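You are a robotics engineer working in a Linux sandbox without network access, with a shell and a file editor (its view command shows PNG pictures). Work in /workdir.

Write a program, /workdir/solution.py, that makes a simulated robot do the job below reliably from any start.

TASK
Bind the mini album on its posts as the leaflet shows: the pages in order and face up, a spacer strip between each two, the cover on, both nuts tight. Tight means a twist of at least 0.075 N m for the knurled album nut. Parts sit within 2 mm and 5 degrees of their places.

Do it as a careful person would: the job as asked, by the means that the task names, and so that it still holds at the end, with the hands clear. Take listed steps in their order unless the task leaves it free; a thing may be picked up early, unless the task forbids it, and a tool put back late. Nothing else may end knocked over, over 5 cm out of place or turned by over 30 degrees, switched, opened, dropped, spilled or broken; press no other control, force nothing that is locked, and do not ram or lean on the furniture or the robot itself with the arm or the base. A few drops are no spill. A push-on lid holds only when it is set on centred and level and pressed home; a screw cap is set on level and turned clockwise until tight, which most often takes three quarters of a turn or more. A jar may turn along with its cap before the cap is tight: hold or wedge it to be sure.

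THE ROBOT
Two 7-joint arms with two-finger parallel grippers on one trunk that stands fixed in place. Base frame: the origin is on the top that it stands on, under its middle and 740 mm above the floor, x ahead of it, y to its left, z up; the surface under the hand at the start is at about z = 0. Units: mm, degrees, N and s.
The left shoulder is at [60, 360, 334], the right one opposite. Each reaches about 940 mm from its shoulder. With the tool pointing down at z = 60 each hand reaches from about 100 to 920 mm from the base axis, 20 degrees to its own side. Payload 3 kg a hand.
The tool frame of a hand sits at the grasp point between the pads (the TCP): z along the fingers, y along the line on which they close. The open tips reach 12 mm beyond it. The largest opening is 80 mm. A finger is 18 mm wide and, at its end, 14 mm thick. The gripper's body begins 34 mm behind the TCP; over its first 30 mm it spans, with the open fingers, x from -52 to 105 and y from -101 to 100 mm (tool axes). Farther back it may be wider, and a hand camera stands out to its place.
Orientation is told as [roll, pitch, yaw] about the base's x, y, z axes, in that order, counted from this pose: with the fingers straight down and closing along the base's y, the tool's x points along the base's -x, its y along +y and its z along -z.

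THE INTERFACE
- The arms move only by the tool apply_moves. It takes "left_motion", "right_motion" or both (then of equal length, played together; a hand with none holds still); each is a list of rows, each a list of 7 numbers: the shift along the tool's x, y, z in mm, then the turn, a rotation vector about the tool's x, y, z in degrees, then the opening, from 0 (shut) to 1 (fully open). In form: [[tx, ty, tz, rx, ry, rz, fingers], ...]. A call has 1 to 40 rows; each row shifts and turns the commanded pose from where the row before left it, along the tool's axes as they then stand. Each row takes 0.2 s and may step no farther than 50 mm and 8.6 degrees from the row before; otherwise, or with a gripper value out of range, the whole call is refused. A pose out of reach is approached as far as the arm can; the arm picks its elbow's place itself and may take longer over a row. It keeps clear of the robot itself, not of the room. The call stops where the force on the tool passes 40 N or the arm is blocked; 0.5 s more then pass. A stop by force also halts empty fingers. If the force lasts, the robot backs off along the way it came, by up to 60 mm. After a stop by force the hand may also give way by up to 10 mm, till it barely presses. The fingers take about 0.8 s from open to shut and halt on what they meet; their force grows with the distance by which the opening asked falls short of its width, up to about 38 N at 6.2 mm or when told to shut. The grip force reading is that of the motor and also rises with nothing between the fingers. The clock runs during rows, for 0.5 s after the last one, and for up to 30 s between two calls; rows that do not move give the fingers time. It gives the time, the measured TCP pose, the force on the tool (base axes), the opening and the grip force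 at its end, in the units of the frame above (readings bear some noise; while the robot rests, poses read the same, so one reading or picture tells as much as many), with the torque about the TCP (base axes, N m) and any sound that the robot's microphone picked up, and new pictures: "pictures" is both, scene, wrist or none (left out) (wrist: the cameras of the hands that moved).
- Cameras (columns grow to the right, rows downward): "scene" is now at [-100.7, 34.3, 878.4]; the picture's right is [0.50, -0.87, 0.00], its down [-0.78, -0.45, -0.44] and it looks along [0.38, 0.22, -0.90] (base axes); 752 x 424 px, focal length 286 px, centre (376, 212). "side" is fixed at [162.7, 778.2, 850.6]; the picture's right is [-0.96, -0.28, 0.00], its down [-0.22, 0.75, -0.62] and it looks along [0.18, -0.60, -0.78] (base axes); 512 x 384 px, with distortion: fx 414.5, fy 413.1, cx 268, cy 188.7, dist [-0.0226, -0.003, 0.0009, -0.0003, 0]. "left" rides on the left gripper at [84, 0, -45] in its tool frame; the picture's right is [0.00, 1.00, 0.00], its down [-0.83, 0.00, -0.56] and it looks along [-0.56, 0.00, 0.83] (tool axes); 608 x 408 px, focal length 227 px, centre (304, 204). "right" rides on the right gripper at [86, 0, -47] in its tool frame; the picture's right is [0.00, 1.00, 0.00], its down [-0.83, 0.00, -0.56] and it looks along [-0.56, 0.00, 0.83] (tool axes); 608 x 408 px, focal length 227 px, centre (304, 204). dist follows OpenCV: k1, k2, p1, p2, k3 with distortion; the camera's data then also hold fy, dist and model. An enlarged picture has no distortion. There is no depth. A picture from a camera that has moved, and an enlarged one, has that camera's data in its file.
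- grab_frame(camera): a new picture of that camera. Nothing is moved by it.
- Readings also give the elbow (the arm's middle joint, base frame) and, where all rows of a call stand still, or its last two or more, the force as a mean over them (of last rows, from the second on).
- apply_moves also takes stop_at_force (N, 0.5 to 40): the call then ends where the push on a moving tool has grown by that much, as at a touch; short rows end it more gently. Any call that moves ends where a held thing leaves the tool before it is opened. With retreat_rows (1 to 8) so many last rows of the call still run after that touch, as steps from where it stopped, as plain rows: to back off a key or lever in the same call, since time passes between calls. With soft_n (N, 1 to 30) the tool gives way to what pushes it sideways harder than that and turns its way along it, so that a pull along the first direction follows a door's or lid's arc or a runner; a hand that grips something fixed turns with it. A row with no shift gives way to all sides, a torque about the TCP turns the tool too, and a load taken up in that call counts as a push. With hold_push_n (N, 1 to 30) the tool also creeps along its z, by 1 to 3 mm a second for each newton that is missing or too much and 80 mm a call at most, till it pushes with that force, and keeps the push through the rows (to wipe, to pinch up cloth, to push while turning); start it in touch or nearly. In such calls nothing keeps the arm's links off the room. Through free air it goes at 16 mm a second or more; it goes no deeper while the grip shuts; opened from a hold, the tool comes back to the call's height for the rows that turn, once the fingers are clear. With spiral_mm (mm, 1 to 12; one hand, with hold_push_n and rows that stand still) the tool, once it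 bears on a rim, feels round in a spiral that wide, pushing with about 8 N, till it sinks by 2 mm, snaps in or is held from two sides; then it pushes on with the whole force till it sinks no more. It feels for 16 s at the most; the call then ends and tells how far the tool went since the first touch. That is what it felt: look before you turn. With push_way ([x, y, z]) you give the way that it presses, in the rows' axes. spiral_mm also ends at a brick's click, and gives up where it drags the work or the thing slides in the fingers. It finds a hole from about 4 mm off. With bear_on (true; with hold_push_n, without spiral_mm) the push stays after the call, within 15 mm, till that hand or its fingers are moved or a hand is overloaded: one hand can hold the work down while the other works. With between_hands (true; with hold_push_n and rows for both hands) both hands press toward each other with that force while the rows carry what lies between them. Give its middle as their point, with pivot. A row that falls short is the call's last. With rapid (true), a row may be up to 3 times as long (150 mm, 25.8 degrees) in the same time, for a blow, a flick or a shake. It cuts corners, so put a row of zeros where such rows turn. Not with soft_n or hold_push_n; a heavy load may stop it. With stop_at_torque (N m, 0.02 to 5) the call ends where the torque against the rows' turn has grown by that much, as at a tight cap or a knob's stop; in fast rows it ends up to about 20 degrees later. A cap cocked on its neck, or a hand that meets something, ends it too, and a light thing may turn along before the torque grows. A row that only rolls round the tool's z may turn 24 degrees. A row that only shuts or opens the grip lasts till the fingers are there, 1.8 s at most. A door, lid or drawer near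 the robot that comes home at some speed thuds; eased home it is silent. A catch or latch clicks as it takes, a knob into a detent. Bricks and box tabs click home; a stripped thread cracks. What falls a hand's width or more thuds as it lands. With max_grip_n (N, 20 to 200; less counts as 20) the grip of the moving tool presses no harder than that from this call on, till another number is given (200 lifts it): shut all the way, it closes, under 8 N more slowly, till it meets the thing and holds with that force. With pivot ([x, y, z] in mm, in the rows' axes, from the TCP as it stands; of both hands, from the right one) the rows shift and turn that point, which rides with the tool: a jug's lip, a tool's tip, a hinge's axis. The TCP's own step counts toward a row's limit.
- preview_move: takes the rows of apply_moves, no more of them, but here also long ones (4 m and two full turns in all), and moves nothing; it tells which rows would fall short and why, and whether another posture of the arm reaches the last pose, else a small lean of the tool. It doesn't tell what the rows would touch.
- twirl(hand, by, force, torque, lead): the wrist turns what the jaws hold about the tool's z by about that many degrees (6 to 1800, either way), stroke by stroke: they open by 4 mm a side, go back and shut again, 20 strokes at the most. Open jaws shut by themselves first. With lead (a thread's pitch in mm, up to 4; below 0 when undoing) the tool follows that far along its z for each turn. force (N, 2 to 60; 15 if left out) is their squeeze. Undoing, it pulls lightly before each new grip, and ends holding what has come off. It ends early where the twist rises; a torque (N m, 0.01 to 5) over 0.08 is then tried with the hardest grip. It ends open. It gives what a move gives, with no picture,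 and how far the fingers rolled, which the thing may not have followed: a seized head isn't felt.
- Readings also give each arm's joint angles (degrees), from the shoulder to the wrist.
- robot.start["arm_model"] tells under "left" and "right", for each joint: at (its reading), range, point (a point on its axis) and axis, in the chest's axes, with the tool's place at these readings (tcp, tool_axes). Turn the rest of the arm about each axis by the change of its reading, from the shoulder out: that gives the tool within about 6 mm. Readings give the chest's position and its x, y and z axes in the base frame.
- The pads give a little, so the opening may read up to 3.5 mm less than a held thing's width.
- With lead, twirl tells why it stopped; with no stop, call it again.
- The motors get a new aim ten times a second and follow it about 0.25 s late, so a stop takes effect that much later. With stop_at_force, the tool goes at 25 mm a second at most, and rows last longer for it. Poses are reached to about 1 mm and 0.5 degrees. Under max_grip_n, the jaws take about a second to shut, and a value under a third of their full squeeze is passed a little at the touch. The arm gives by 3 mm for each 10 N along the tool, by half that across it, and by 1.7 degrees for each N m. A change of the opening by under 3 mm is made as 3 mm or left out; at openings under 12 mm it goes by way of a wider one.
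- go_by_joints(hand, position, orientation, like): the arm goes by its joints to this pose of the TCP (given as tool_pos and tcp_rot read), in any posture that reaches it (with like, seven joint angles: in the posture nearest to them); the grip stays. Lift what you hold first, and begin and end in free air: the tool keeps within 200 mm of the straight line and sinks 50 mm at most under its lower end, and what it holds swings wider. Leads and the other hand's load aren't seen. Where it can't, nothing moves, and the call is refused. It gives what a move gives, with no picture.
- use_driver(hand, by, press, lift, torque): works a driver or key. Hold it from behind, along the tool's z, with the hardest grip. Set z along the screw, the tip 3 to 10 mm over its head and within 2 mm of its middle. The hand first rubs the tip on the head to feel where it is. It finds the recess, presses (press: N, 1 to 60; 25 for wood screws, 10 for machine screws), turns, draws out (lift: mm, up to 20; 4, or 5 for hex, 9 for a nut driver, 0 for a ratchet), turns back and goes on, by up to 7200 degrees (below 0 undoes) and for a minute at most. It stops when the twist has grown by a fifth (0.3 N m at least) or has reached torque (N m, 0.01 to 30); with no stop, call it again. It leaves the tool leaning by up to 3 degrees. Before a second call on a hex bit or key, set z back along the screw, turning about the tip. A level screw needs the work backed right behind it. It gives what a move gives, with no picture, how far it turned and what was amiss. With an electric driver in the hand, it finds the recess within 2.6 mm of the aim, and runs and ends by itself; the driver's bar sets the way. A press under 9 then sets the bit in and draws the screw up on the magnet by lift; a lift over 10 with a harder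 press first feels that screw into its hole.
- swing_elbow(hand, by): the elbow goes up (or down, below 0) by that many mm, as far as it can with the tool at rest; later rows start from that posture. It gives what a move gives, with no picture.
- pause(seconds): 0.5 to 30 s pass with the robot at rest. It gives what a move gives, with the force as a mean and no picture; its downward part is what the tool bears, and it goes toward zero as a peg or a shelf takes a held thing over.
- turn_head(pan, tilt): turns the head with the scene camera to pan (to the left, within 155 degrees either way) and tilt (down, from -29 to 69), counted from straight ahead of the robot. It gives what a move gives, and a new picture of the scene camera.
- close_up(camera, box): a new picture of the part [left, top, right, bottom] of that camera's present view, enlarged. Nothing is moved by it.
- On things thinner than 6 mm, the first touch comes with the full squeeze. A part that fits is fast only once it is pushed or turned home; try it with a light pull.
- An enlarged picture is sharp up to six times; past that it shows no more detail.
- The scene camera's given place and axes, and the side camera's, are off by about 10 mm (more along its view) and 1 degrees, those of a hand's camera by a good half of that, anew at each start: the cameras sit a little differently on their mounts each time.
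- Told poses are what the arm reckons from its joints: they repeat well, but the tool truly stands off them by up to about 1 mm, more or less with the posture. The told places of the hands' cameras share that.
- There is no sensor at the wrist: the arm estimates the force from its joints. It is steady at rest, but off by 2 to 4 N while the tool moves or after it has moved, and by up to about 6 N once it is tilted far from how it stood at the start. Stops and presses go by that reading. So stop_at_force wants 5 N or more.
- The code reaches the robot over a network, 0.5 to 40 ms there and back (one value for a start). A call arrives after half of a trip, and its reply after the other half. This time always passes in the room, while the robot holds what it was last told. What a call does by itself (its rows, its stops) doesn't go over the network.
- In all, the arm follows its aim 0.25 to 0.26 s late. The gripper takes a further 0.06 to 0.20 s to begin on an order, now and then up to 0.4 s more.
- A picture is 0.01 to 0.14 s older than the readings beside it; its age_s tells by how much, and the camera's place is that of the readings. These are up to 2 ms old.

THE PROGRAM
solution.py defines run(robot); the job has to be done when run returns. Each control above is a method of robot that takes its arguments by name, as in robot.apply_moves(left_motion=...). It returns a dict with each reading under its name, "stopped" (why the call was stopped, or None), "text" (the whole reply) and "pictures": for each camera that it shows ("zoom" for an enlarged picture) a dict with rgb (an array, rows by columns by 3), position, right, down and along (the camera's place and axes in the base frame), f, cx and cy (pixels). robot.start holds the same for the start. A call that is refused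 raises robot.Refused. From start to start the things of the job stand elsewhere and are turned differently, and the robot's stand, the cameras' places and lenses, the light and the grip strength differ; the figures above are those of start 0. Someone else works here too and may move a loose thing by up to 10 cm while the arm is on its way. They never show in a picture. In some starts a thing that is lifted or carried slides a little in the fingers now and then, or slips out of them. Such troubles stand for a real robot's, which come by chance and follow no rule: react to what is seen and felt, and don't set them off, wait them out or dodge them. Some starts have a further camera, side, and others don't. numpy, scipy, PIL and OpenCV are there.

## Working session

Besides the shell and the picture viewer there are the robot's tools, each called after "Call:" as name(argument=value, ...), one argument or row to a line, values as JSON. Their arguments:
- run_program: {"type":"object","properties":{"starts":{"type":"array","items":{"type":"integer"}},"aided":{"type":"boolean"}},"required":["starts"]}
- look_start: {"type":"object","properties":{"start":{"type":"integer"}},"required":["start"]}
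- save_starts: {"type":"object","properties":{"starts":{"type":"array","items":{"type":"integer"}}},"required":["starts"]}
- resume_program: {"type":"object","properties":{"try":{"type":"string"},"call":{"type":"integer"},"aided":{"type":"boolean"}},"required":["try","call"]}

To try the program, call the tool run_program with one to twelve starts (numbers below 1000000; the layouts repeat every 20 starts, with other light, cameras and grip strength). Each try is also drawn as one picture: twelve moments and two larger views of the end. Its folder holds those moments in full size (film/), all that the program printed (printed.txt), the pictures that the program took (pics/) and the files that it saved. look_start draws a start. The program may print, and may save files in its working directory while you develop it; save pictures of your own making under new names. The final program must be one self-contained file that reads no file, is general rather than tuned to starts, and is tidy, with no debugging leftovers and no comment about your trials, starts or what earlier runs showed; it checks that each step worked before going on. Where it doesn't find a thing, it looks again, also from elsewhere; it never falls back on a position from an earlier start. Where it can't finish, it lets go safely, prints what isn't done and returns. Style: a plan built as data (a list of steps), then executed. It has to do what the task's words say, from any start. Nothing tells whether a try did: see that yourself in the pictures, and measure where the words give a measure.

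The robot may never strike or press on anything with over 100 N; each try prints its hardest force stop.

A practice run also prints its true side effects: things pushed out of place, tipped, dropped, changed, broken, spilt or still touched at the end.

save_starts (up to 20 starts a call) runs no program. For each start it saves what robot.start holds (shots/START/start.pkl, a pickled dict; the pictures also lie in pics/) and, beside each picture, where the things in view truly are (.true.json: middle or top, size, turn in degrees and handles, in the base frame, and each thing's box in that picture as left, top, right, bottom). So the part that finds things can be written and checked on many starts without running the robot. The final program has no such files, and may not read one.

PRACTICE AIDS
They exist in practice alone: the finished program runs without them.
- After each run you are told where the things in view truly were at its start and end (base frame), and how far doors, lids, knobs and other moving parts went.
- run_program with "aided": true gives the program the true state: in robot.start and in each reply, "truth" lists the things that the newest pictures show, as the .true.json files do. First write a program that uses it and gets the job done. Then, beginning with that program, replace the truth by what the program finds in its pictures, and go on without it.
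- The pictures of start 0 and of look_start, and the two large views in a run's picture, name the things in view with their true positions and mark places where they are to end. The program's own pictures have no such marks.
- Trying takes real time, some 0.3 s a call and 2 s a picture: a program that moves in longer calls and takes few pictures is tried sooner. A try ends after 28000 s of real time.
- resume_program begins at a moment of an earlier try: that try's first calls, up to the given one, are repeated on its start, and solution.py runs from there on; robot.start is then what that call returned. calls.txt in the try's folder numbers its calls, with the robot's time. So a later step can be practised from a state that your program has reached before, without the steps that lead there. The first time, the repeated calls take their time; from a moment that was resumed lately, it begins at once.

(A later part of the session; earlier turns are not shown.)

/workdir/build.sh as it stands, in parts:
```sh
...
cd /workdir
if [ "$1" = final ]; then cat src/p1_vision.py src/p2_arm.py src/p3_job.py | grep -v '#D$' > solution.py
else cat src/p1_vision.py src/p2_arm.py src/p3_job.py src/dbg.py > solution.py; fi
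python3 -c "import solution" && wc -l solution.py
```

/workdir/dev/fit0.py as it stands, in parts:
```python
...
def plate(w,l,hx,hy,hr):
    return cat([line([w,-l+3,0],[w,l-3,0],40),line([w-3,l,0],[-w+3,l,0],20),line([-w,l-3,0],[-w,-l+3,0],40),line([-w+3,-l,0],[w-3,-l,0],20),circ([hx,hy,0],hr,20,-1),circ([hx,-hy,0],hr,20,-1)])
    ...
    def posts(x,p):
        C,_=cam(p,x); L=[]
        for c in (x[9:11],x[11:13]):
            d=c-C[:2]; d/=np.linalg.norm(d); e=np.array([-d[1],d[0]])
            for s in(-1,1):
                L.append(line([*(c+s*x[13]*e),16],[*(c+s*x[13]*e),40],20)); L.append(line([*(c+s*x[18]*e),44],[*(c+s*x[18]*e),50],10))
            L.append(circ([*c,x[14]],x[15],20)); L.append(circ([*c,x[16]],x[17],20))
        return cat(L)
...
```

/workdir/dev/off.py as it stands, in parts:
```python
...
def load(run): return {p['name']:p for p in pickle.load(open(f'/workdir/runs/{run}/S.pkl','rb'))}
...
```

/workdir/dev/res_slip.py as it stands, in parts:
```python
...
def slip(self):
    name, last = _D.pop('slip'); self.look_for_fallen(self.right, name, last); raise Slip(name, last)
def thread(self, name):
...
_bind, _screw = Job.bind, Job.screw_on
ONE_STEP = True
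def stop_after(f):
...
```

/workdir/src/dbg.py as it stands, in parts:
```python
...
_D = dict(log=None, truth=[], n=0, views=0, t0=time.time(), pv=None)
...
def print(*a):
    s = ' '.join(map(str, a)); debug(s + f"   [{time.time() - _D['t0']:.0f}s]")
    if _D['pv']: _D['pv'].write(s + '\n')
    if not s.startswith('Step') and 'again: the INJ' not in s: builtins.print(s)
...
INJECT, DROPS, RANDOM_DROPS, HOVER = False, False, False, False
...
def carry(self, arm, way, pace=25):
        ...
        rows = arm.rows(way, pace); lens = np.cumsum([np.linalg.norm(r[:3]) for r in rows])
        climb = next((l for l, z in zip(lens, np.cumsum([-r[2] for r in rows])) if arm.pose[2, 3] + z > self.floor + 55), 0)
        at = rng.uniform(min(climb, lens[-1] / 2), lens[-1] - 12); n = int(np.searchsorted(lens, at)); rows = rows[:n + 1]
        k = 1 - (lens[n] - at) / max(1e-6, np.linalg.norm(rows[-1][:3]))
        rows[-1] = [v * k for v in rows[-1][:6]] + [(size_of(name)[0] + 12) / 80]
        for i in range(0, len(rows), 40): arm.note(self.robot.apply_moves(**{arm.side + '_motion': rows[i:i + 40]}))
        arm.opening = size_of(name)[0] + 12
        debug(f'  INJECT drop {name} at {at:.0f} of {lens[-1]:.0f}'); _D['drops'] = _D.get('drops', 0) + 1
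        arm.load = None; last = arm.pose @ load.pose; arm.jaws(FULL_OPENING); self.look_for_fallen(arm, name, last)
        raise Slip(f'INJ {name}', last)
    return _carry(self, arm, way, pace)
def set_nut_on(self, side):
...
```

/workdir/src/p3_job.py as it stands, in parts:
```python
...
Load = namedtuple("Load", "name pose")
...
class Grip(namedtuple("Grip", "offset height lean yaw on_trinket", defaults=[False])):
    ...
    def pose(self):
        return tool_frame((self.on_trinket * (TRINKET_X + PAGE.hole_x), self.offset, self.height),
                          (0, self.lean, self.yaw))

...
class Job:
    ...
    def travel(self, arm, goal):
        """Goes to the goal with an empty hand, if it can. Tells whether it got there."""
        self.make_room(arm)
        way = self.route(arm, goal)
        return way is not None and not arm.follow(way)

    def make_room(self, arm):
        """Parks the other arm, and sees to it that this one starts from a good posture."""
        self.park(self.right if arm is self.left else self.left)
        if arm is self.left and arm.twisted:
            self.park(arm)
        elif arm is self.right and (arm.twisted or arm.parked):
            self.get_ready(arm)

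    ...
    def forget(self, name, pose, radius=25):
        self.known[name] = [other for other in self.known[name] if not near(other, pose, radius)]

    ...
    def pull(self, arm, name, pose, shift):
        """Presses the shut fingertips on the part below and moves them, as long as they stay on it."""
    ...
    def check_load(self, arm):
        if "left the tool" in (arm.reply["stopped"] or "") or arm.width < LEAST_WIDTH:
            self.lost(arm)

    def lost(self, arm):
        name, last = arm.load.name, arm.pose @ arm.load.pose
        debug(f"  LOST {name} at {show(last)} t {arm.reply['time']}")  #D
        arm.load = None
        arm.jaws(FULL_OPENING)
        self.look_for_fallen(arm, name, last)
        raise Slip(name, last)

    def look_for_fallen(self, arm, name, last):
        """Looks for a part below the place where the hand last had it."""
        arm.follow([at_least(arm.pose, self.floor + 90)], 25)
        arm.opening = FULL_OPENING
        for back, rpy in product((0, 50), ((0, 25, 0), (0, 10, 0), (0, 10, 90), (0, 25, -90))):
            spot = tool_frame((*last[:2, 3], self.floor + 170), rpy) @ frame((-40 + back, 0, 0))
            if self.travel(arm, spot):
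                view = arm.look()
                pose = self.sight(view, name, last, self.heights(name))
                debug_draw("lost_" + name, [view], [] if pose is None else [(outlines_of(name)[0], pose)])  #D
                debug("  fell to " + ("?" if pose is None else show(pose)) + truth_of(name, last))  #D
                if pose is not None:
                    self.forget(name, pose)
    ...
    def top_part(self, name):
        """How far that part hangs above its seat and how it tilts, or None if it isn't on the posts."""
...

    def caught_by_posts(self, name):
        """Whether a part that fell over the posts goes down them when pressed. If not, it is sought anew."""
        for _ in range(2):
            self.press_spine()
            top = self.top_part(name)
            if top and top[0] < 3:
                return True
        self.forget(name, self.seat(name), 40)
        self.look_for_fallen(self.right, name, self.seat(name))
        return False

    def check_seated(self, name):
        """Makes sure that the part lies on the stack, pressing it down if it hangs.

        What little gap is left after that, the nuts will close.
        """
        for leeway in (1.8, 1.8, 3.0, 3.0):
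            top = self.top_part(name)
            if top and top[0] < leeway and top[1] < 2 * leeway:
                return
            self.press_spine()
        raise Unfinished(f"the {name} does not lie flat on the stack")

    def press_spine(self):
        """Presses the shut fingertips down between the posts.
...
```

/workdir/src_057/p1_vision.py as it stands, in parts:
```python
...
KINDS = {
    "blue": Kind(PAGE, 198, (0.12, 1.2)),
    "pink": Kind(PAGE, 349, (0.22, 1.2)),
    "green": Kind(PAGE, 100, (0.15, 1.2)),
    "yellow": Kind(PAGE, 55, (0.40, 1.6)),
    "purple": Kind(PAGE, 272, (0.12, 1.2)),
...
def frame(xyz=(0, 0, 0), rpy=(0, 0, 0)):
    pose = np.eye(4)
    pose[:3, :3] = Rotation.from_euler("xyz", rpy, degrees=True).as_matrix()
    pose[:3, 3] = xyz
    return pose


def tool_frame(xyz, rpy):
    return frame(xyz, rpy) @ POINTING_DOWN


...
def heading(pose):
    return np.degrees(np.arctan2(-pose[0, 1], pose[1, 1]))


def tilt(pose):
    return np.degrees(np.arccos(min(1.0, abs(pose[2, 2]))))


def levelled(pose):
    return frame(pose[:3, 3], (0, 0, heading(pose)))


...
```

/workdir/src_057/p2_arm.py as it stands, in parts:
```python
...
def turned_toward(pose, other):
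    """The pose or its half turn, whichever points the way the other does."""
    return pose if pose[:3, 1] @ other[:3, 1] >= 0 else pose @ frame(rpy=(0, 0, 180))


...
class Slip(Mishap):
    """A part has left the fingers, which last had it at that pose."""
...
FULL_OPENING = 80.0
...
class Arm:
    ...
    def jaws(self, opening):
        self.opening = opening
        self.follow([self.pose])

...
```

```bash
cd /workdir/runs; python3 - <<'EOF'
import glob,re
for d in sorted(glob.glob('067_start*')):
    L=open(d+'/log.txt').read().splitlines()
    for i,l in enumerate(L):
        m=re.match(r'  INJECT hover drop (\w+) back (\d+)',l)
        if not m or m[1]=='nut': continue
        j=next((k for k in range(i,len(L)) if L[k].startswith(('Step','Stopped'))),len(L))
        seg=L[i:j]
        fell=[re.sub(r'.*fell to (\?|\[).*TRUE (\[.*?\]) y\S+ (t\d+).*',r'\1\2\3',x) for x in seg if 'fell to' in x]
        tops=[re.sub(r'  top \w+ s (\S+) off (\[.*?\]).*',r'\1\2',x) for x in seg if x.startswith('  top')]
        print(d[9:],m[1],m[2],fell[:2],tops[:2],'LEV' if any('levelled' in x for x in seg) else '', sum('Trying' in x for x in seg))
EOF
```

```text
44000 blue 0 ['[[280.0, 170.0, 42.0]t20'] ['0.95[ 0.27  0.11 -0.94]', '0.96[ 0.03 -0.77 -0.14]']  0
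44000 spacer 13 ['[[287.0, 170.0, 19.0]t23', '[[287.0, 170.0, 19.0]t23'] ['0.94[-10.77  -0.06   2.88]', '0.83[-10.93   0.02   3.  ]']  5
44003 blue 4 ['?[277.0, 170.0, 34.0]t51', '[[269.0, 171.0, 15.0]t0'] ['0.47[ 0.32  0.45 -2.77]', '0.46[ 0.49  0.45 -2.08]']  1
44003 spacer 0 ['[[299.0, 170.0, 16.0]t0'] ['0.90[ 0.24 -0.01 -0.27]', '0.91[ 0.32 -0.58  0.08]']  0
44003 pink 14 ['[[267.0, 171.0, 22.0]t0', '[[267.0, 171.0, 22.0]t0'] ['0.96[-12.64   0.83  -0.1 ]', '0.97[-12.52   1.03  -0.05]']  1
44003 spacer 0 ['?[298.0, 171.0, 16.0]t0', '?[298.0, 171.0, 16.0]t0'] ['0.73[ 0.05  0.29 -3.97]', '0.73[ 0.28  0.4  -3.97]']  1
44003 green 2 ['[[281.0, 169.0, 29.0]t0'] ['0.95[ 0.66 -0.29 -0.07]', '0.95[ 0.62 -0.39  0.05]']  0
44003 spacer 0 ['[[298.0, 168.0, 55.0]t0', '[[298.0, 170.0, 23.0]t0'] ['0.66[-0.59  0.11 -1.91]', '0.69[-0.46  0.14 -2.07]']  2
44003 yellow 8 ['[[268.0, 171.0, 36.0]t0', '[[268.0, 170.0, 36.0]t0'] ['0.96[-11.84  -0.51   0.28]', '0.97[-11.75  -0.85   0.33]']  1
44003 spacer 9 ['[[289.0, 172.0, 47.0]t134', '[[298.0, 171.0, 30.0]t180'] ['0.68[-0.19  0.19 -4.03]', '0.67[-0.29  0.1  -3.91]']  1
44003 purple 15 ['[[265.0, 171.0, 41.0]t0', '[[265.0, 171.0, 41.0]t0'] ['0.85[-14.92  -0.34   0.49]', '0.98[-14.74  -0.24  -0.11]']  1
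44003 cover 0 ['[[280.0, 171.0, 44.0]t1'] ['0.87[ 0.62  0.28 -0.31]', '0.92[ 0.35 -0.14 -0.19]']  0
44005 blue 0 ['[[280.0, 170.0, 15.0]t0'] ['0.94[ 0.56 -0.64  0.08]', '0.95[ 0.23 -0.67  0.11]']  0
44005 spacer 5 ['[[284.0, 169.0, 20.0]t180', '?[289.0, 169.0, 23.0]t90'] ['0.59[-0.26 -0.17 -2.87]', '0.62[-0.37 -0.21 -2.29]']  1
44005 pink 0 ['[[281.0, 170.0, 39.0]t17', '[[280.0, 171.0, 26.0]t0'] ['0.98[-0.53  0.25  4.39]', '0.96[-0.72  0.52  4.35]']  1
44007 blue 0 ['[[280.0, 170.0, 15.0]t0'] ['0.97[ 0.04 -0.1  -0.16]', '0.93[ 0.09 -0.15 -0.42]']  0
44007 spacer 8 ['[[287.0, 171.0, 19.0]t156', '[[287.0, 170.0, 19.0]t156'] ['0.94[-11.1    0.25   2.82]', '0.93[-11.16   0.17   2.46]']  1
44007 pink 10 ['[[269.0, 172.0, 22.0]t0', '[[269.0, 172.0, 22.0]t0'] ['0.97[-11.18   0.8    0.24]', '0.97[-11.23   0.9    0.04]']  1
44007 spacer 12 ['[[290.0, 172.0, 32.0]t62', '[[299.0, 172.0, 16.0]t180'] ['0.70[-0.17  0.5  -4.45]', '0.67[-10.12  -0.74  10.56]']  2
44009 spacer 0 ['[[320.0, 170.0, 11.0]t160', '[[322.0, 170.0, 11.0]t163'] ['0.94[23.71 -0.13 -6.14]', '0.98[23.96 -0.86 -4.82]']  2
44009 pink 3 ['[[269.0, 171.0, 22.0]t0', '[[269.0, 171.0, 22.0]t0'] ['0.93[-11.04   0.03  -0.46]', '0.96[-10.93   0.07  -0.13]']  1
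44009 spacer 9 ['[[282.0, 171.0, 28.0]t180', '[[298.0, 171.0, 16.0]t180'] ['0.93[-16.68   0.7    4.37]', '0.90[-16.62   0.91   4.05]']  1
44009 green 6 ['[[269.0, 170.0, 29.0]t0', '[[269.0, 170.0, 29.0]t0'] ['0.94[-11.    -0.55   0.4 ]', '0.94[-11.09  -0.5    0.19]']  1
44009 spacer 8 ['[[285.0, 172.0, 33.0]t159', '[[298.0, 171.0, 23.0]t180'] ['0.92[-12.53   0.89   2.78]', '0.95[-12.5    0.61   3.55]']  3
44009 yellow 6 ['[[260.0, 1.0, 18.0]t0'] ['0.97[0.8  0.42 0.16]']  1
44009 purple 16 ['[[268.0, 171.0, 41.0]t0', '[[267.0, 171.0, 41.0]t0'] ['0.98[-14.64   0.28   0.96]', '0.91[-14.89   0.23  -0.  ]']  1
44010 blue 4 ['?[273.0, 170.0, 30.0]t38', '[[269.0, 171.0, 15.0]t0'] ['0.53[ 0.71  0.13 -2.17]', '0.53[ 0.46  0.38 -2.63]']  1
44010 spacer 10 ['[[287.0, 170.0, 19.0]t159', '[[287.0, 170.0, 19.0]t159'] ['0.95[-10.5   -0.24   2.84]', '0.93[-10.44  -0.24   2.29]']  1
44010 pink 11 ['[[268.0, 171.0, 22.0]t0', '[[269.0, 171.0, 22.0]t0'] ['0.93[-11.21   0.66  -0.37]', '0.92[-11.36   0.49  -0.22]']  1
44010 spacer 11 ['[[271.0, 170.0, 28.0]t180', '[[298.0, 171.0, 16.0]t180'] ['0.75[-0.09 -0.31 -3.66]', '0.73[ 0.03 -0.64 -3.73]']  1
44010 green 12 ['[[266.0, 171.0, 29.0]t0', '[[266.0, 171.0, 29.0]t0'] ['0.97[-13.79   1.18   0.1 ]', '0.96[-13.95   0.8    0.26]']  1
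44010 spacer 0 ['[[298.0, 170.0, 23.0]t180', '[[298.0, 170.0, 23.0]t180'] ['0.99[ 24.07  -0.31 -19.89]', '0.98[ 23.97  -0.32 -19.15]']  2
44010 yellow 7 ['[[268.0, 170.0, 36.0]t0', '[[268.0, 171.0, 36.0]t0'] ['0.98[-11.9   -0.39   0.26]', '0.97[-11.79  -0.42   0.77]']  1
44010 spacer 6 ['?[292.0, 170.0, 44.0]t89', '?[300.0, 171.0, 30.0]t180'] ['0.79[ 2.81 -0.89  4.42]', '0.77[ 0.32  0.62 -4.22]']  1
44012 blue 6 ['[[273.0, 170.0, 30.0]t38', '[[269.0, 170.0, 15.0]t0'] ['0.54[ 1.97 -0.91  5.74]', '0.55[ 0.41  1.03 -2.6 ]']  1
44012 spacer 0 ['[[299.0, 170.0, 16.0]t0'] ['0.87[ 0.19  0.74 -0.13]', '0.90[-0.17  0.08  0.16]']  0
44012 pink 5 ['[[269.0, 172.0, 22.0]t0', '[[269.0, 172.0, 22.0]t0'] ['0.97[-10.79   1.87   0.12]', '0.97[-10.67   1.9   -0.25]']  1
44012 green 0 ['[[280.0, 171.0, 36.0]t16'] ['0.87[ 0.52 -0.17 -0.09]', '0.93[ 0.45 -0.84  0.25]']  0
44012 spacer 0 ['[[285.0, 170.0, 34.0]t157', '?[298.0, 171.0, 23.0]t0'] ['0.97[-13.73  -0.93   3.19]', '0.63[-0.   -0.62  2.31]']  1
44014 blue 0 ['?[279.0, 171.0, 35.0]t56', '[[268.0, 172.0, 15.0]t0'] ['0.54[ 0.39 -0.27 -1.73]', '0.55[ 0.29  0.15 -2.05]']  1
44014 spacer 0 ['[[298.0, 170.0, 16.0]t0'] ['0.91[-0.27 -0.2   0.15]', '0.78[-0.08 -0.27 -0.24]']  0
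44014 pink 0 ['[[280.0, 170.0, 39.0]t15'] ['0.94[ 0.07 -0.15 -0.16]', '0.96[0.08 0.22 0.33]']  0
44014 spacer 0 ['[[299.0, 170.0, 23.0]t0'] ['0.91[ 0.09 -0.22  0.44]', '0.91[-0.17 -0.15  0.51]']  0
44014 spacer 0 ['[[299.0, 171.0, 46.0]t6'] ['0.89[ 0.15 -0.76  0.38]', '0.91[ 0.11 -0.6   0.58]']  0
44014 yellow 0 ['[[281.0, 170.0, 45.0]t24'] ['0.98[ 0.17 -0.19  0.08]', '0.98[ 0.51 -0.36  0.11]']  0
44014 spacer 11 ['[[287.0, 169.0, 41.0]t27', '[[299.0, 170.0, 30.0]t0'] ['0.94[-10.11  -1.21   3.28]', '0.93[-10.22  -1.57   3.32]']  1
44014 purple 0 ['[[280.0, 170.0, 41.0]t1'] ['0.96[-0.01 -0.57  0.36]', '0.95[ 0.14 -0.45 -0.15]']  0
44014 cover 5 ['[[272.0, 170.0, 49.0]t13', '[[279.0, 170.0, 50.0]t13'] ['0.78[ 0.6  -0.37 11.19]', '0.95[-2.35 -0.64 10.02]'] LEV 1
44015 blue 5 ['[[272.0, 170.0, 29.0]t36', '[[269.0, 171.0, 15.0]t0'] ['0.51[ 0.39  1.22 -2.58]', '0.56[ 0.35  1.49 -2.91]']  1
44015 spacer 0 ['[[299.0, 170.0, 16.0]t0'] ['0.88[-0.34 -0.86  0.17]', '0.90[-0.41 -0.26  0.27]']  0
44015 pink 7 ['[[268.0, 170.0, 22.0]t0', '[[268.0, 170.0, 22.0]t0'] ['0.94[-12.75  -0.73   0.62]', '0.96[-12.76  -0.42   0.39]']  1
44015 spacer 15 ['[[286.0, 170.0, 33.0]t22', '[[299.0, 170.0, 23.0]t0'] ['0.95[-12.06  -0.22   2.96]', '0.96[-12.01  -0.57   3.23]']  2
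44015 yellow 0 ['[[264.0, 56.0, 26.0]t11'] ['1.00[0.34 0.44 0.24]'] LEV 1
44015 spacer 0 ['[[299.0, 173.0, 55.0]t0', '[[300.0, 171.0, 30.0]t0'] ['0.75[ 0.64  0.89 -4.4 ]', '0.75[ 0.61  0.7  -3.82]']  2
44015 purple 0 ['[[281.0, 171.0, 41.0]t1'] ['0.94[ 0.37 -0.28  0.01]', '0.98[ 0.23  0.21 -0.02]']  0
44015 cover 0 ['[[281.0, 170.0, 44.0]t1'] ['0.84[ 0.29 -0.54 -0.16]', '0.93[ 0.16 -0.78  0.07]']  0
44018 blue 0 ['[[233.0, 220.0, 39.0]t48'] ['0.95[-0.52  0.05 -0.04]', '0.95[-0.03  0.08  0.17]']  0
44018 spacer 0 ['[[248.0, 220.0, 16.0]t0'] ['0.89[-0.46 -0.31  0.83]', '0.90[-0.48 -0.33  0.27]']  0
44018 pink 10 ['[[217.0, 221.0, 22.0]t0', '[[217.0, 222.0, 22.0]t0'] ['0.97[-12.95   1.42   0.32]', '0.98[-12.9    1.75   0.49]']  1
44018 spacer 10 ['[[231.0, 221.0, 28.0]t180', '[[248.0, 220.0, 16.0]t0'] ['0.94[-17.4    0.58   4.89]', '0.93[-17.36   0.62   5.17]']  1
44018 green 0 ['[[230.0, 220.0, 29.0]t0'] ['0.95[ 0.15 -0.34  0.93]', '0.83[0.52 0.11 0.39]']  0
44018 spacer 5 ['[[234.0, 221.0, 34.0]t155', '?[248.0, 221.0, 23.0]t180'] ['0.97[-13.37   0.78   3.96]', '0.65[-0.29  0.4  -3.61]']  1
44018 yellow 0 ['[[230.0, 221.0, 43.0]t16', '[[229.0, 221.0, 40.0]t1'] ['0.99[-0.43  0.43  4.38]', '1.00[-0.4   0.31  4.34]']  1
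```

```bash
cd /workdir; python3 - <<'EOF'
p='src/p3_job.py'; s=open(p).read()
old=s[s.index('    def caught_by_posts(self, name):'):s.index('    def check_seated(self, name):')]
s=s.replace(old,'''    def caught_by_posts(self, name):
        """Whether a fallen part has got onto the posts. It is pressed down if it hangs on them."""
        for _ in range(4):
            top = self.top_part(name)
            if top is None or top[0] < 3:
                return top is not None
            self.press_spine()
        return False

''')
s=s.replace('''        self.look_for_fallen(arm, name, last)
        raise Slip(name, last)
''','''        self.look_for_fallen(arm, name, last)
        below = [pose for pose in self.known[name][:1] if np.linalg.norm(pose[:2, 3] - last[:2, 3]) < 60]
        if name != "nut" and not any(tilt(pose) < 40 for pose in below):
            self.topple(arm, name, turned_toward(below[0], last) if below else last)
        raise Slip(name, last)

    def topple(self, arm, name, pose):
        """Draws the fingertips across the place where a fallen part may stand on its edge or lean on the posts."""
        spine = turned_toward(levelled(pose @ frame((KINDS[name].plate.hole_x, 0, 0))), self.album)
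        for yaw in (90, -90):
            if self.travel(arm, tool_frame((*spine[:2, 3], self.floor + 92), (0, 0, heading(spine) + yaw))):
                self.forget(name, pose)
                self.pull(arm, name, spine, -20 * spine[:3, 0])
                return self.look_for_fallen(arm, name, pose)
''')
open(p,'w').write(s)
p='dev/res_slip.py'; s=open(p).read()
s=s.replace("name, last = _D.pop('slip'); self.look_for_fallen(self.right, name, last); raise Slip(name, last)",
 "name, last = _D.pop('slip'); a = self.left if SIDE.get(name) else self.right; self.make_room(a); a.load = Load(name, np.linalg.inv(a.pose) @ last); self.lost(a)")
s=s.replace("ONE_STEP = True","ONE_STEP = True; SIDE = {{}}")
open(p,'w').write(s)
p='src/dbg.py'; s=open(p).read()
s=s.replace('''        arm.load = None; last = arm.pose @ load.pose; arm.jaws(FULL_OPENING); self.look_for_fallen(arm, name, last)
        raise Slip(f'INJ {name}', last)
''','''        self.lost(arm)
''')
open(p,'w').write(s)
EOF
grep -n LOST runs/067_start44007/log.txt runs/067_start44003/log.txt runs/067_start44000/log.txt | cut -c1-120
python3 dev/res_slip.py 067_start44010 067_start44007 058_start43001 067_start44003:0 067_start44014:0; python3 -c "import solution"
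```

```text
runs/067_start44007/log.txt:81:  LOST blue at [278.6 169.2 66.1] h0.2 t0.3 t 190.3
runs/067_start44007/log.txt:125:  LOST spacer at [290.3 170.3 67.0] h0.0 t0.4 t 286.5
runs/067_start44007/log.txt:222:  LOST pink at [268.0 170.2 66.3] h0.1 t0.2 t 496.2
runs/067_start44007/log.txt:301:  LOST spacer at [286.5 171.3 67.1] h0.2 t0.3 t 644.2
runs/067_start44003/log.txt:82:  LOST blue at [277.2 169.3 65.6] h-0.1 t0.1 t 198.3
runs/067_start44003/log.txt:154:  LOST spacer at [298.4 169.5 67.5] h0.3 t0.2 t 341.6
runs/067_start44003/log.txt:198:  LOST pink at [267.6 170.2 65.2] h0.1 t0.2 t 437.3
runs/067_start44003/log.txt:289:  LOST spacer at [299.7 170.4 68.2] h-0.0 t0.4 t 591.0
runs/067_start44003/log.txt:352:  LOST green at [279.9 168.5 66.6] h0.1 t0.4 t 701.5
runs/067_start44003/log.txt:378:  LOST spacer at [298.7 168.2 68.7] h0.5 t0.2 t 747.0
runs/067_start44003/log.txt:453:  LOST yellow at [271.3 169.7 67.1] h0.2 t0.4 t 900.7
runs/067_start44003/log.txt:535:  LOST spacer at [289.7 170.7 67.3] h-0.0 t0.1 t 1078.2
runs/067_start44003/log.txt:614:  LOST purple at [265.6 170.4 66.3] h0.2 t0.1 t 1241.7
runs/067_start44003/log.txt:670:  LOST cover at [281.0 170.7 66.8] h0.1 t0.4 t 1328.1
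runs/067_start44003/log.txt:697:  LOST nut at [299.7 129.5 74.8] h0.4 t0.6 t 1368.2
runs/067_start44003/log.txt:724:  LOST nut at [299.8 210.5 73.8] h-0.5 t0.1 t 1436.3
runs/067_start44000/log.txt:82:  LOST blue at [279.7 170.9 67.2] h0.2 t0.2 t 199.7
runs/067_start44000/log.txt:108:  LOST spacer at [286.7 170.5 65.6] h-0.1 t0.4 t 247.0
runs/067_start44000/log.txt:139:  LOST spacer at [340.7 -17.4 43.4] h0.0 t0.2 t 327.1
2047 solution.py
067_start44010 14 spacer call ['970', '1127.8', 's', 'apply_moves']
067_start44007 10 spacer call ['617', '645.3', 's', 'apply_moves']
058_start43001 7 blue call ['136', '208.8', 's', 'apply_moves']
067_start44003 7 blue call ['140', '199.2', 's', 'apply_moves']
067_start44014 7 blue call ['134', '187.5', 's', 'apply_moves']
```

```bash
cd /workdir && ls && ls dev src runs | head -120 && wc -l src/*.py solution.py && cat build.sh
```

```text
build.sh
dev
pics
runs
shots
solution.py
src
src_017
src_018
src_019
src_020
src_021
src_022
src_023
src_027
src_051
src_053
src_056
src_057
start0
dev:
a.jpg
a.png
b.png
c.png
cand.py
cases.py
col.py
dbg_before_046.py
e1.py
e2.py
e23.py
e24.py
e25.py
e3.py
ed.py
exp2.py
exp3.py
exp4.py
exp5.py
exp_024.py
exp_025.py
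exp_028.py
exp_030.py
exp_post.py
final_019.py
final_023.py
final_027.py
final_057.py
fit0.py
fitnut.py
geo.py
lastdrop.py
layouts.py
lg
lib0.py
lib1.py
m0.png
m1.png
mont.py
nutgrid.py
off.py
off2.py
pick.py
pm.py
pm_20010.png
pm_26016.png
res.py
res_slip.py
t1.py
t106.py
t121.py
t121b.py
t122.py
t123.py
t128.py
t130.py
t131.py
t132.py
t133.py
t2.py
t3.py
t4.py
t5.py
t6.py
t7.py
t8.py
ttop.pkl
ttop.py
ttop2.py

runs:
002_start0
003_start0
003_start17
003_start19
003_start6
003_start8
004_start0
005_start0
006_start0
007_start0
008_start0
008_start1
008_start2
008_start3
008_start4
008_start5
009_start0
009_start10
009_start11
009_start18
009_start19
009_start2
009_start6
009_start7
010_start1
011_start1
012_start1
013_start0
013_start10
013_start11
013_start12
013_start17
013_start18
013_start19
013_start4
013_start6
013_start7
013_start8
013_start9
014_start1
015_start1
016_start6
017_start17
017_start19
017_start26
017_start28
017_start37
017_start39
   140 src/dbg.py
   537 src/p1_vision.py
   240 src/p2_arm.py
  1130 src/p3_job.py
  2077 solution.py
  4124 total
#!/bin/bash
cd /workdir
if [ "$1" = final ]; then cat src/p1_vision.py src/p2_arm.py src/p3_job.py | grep -v '#D$' > solution.py
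else cat src/p1_vision.py src/p2_arm.py src/p3_job.py src/dbg.py > solution.py; fi
python3 -c "import solution" && wc -l solution.py
```

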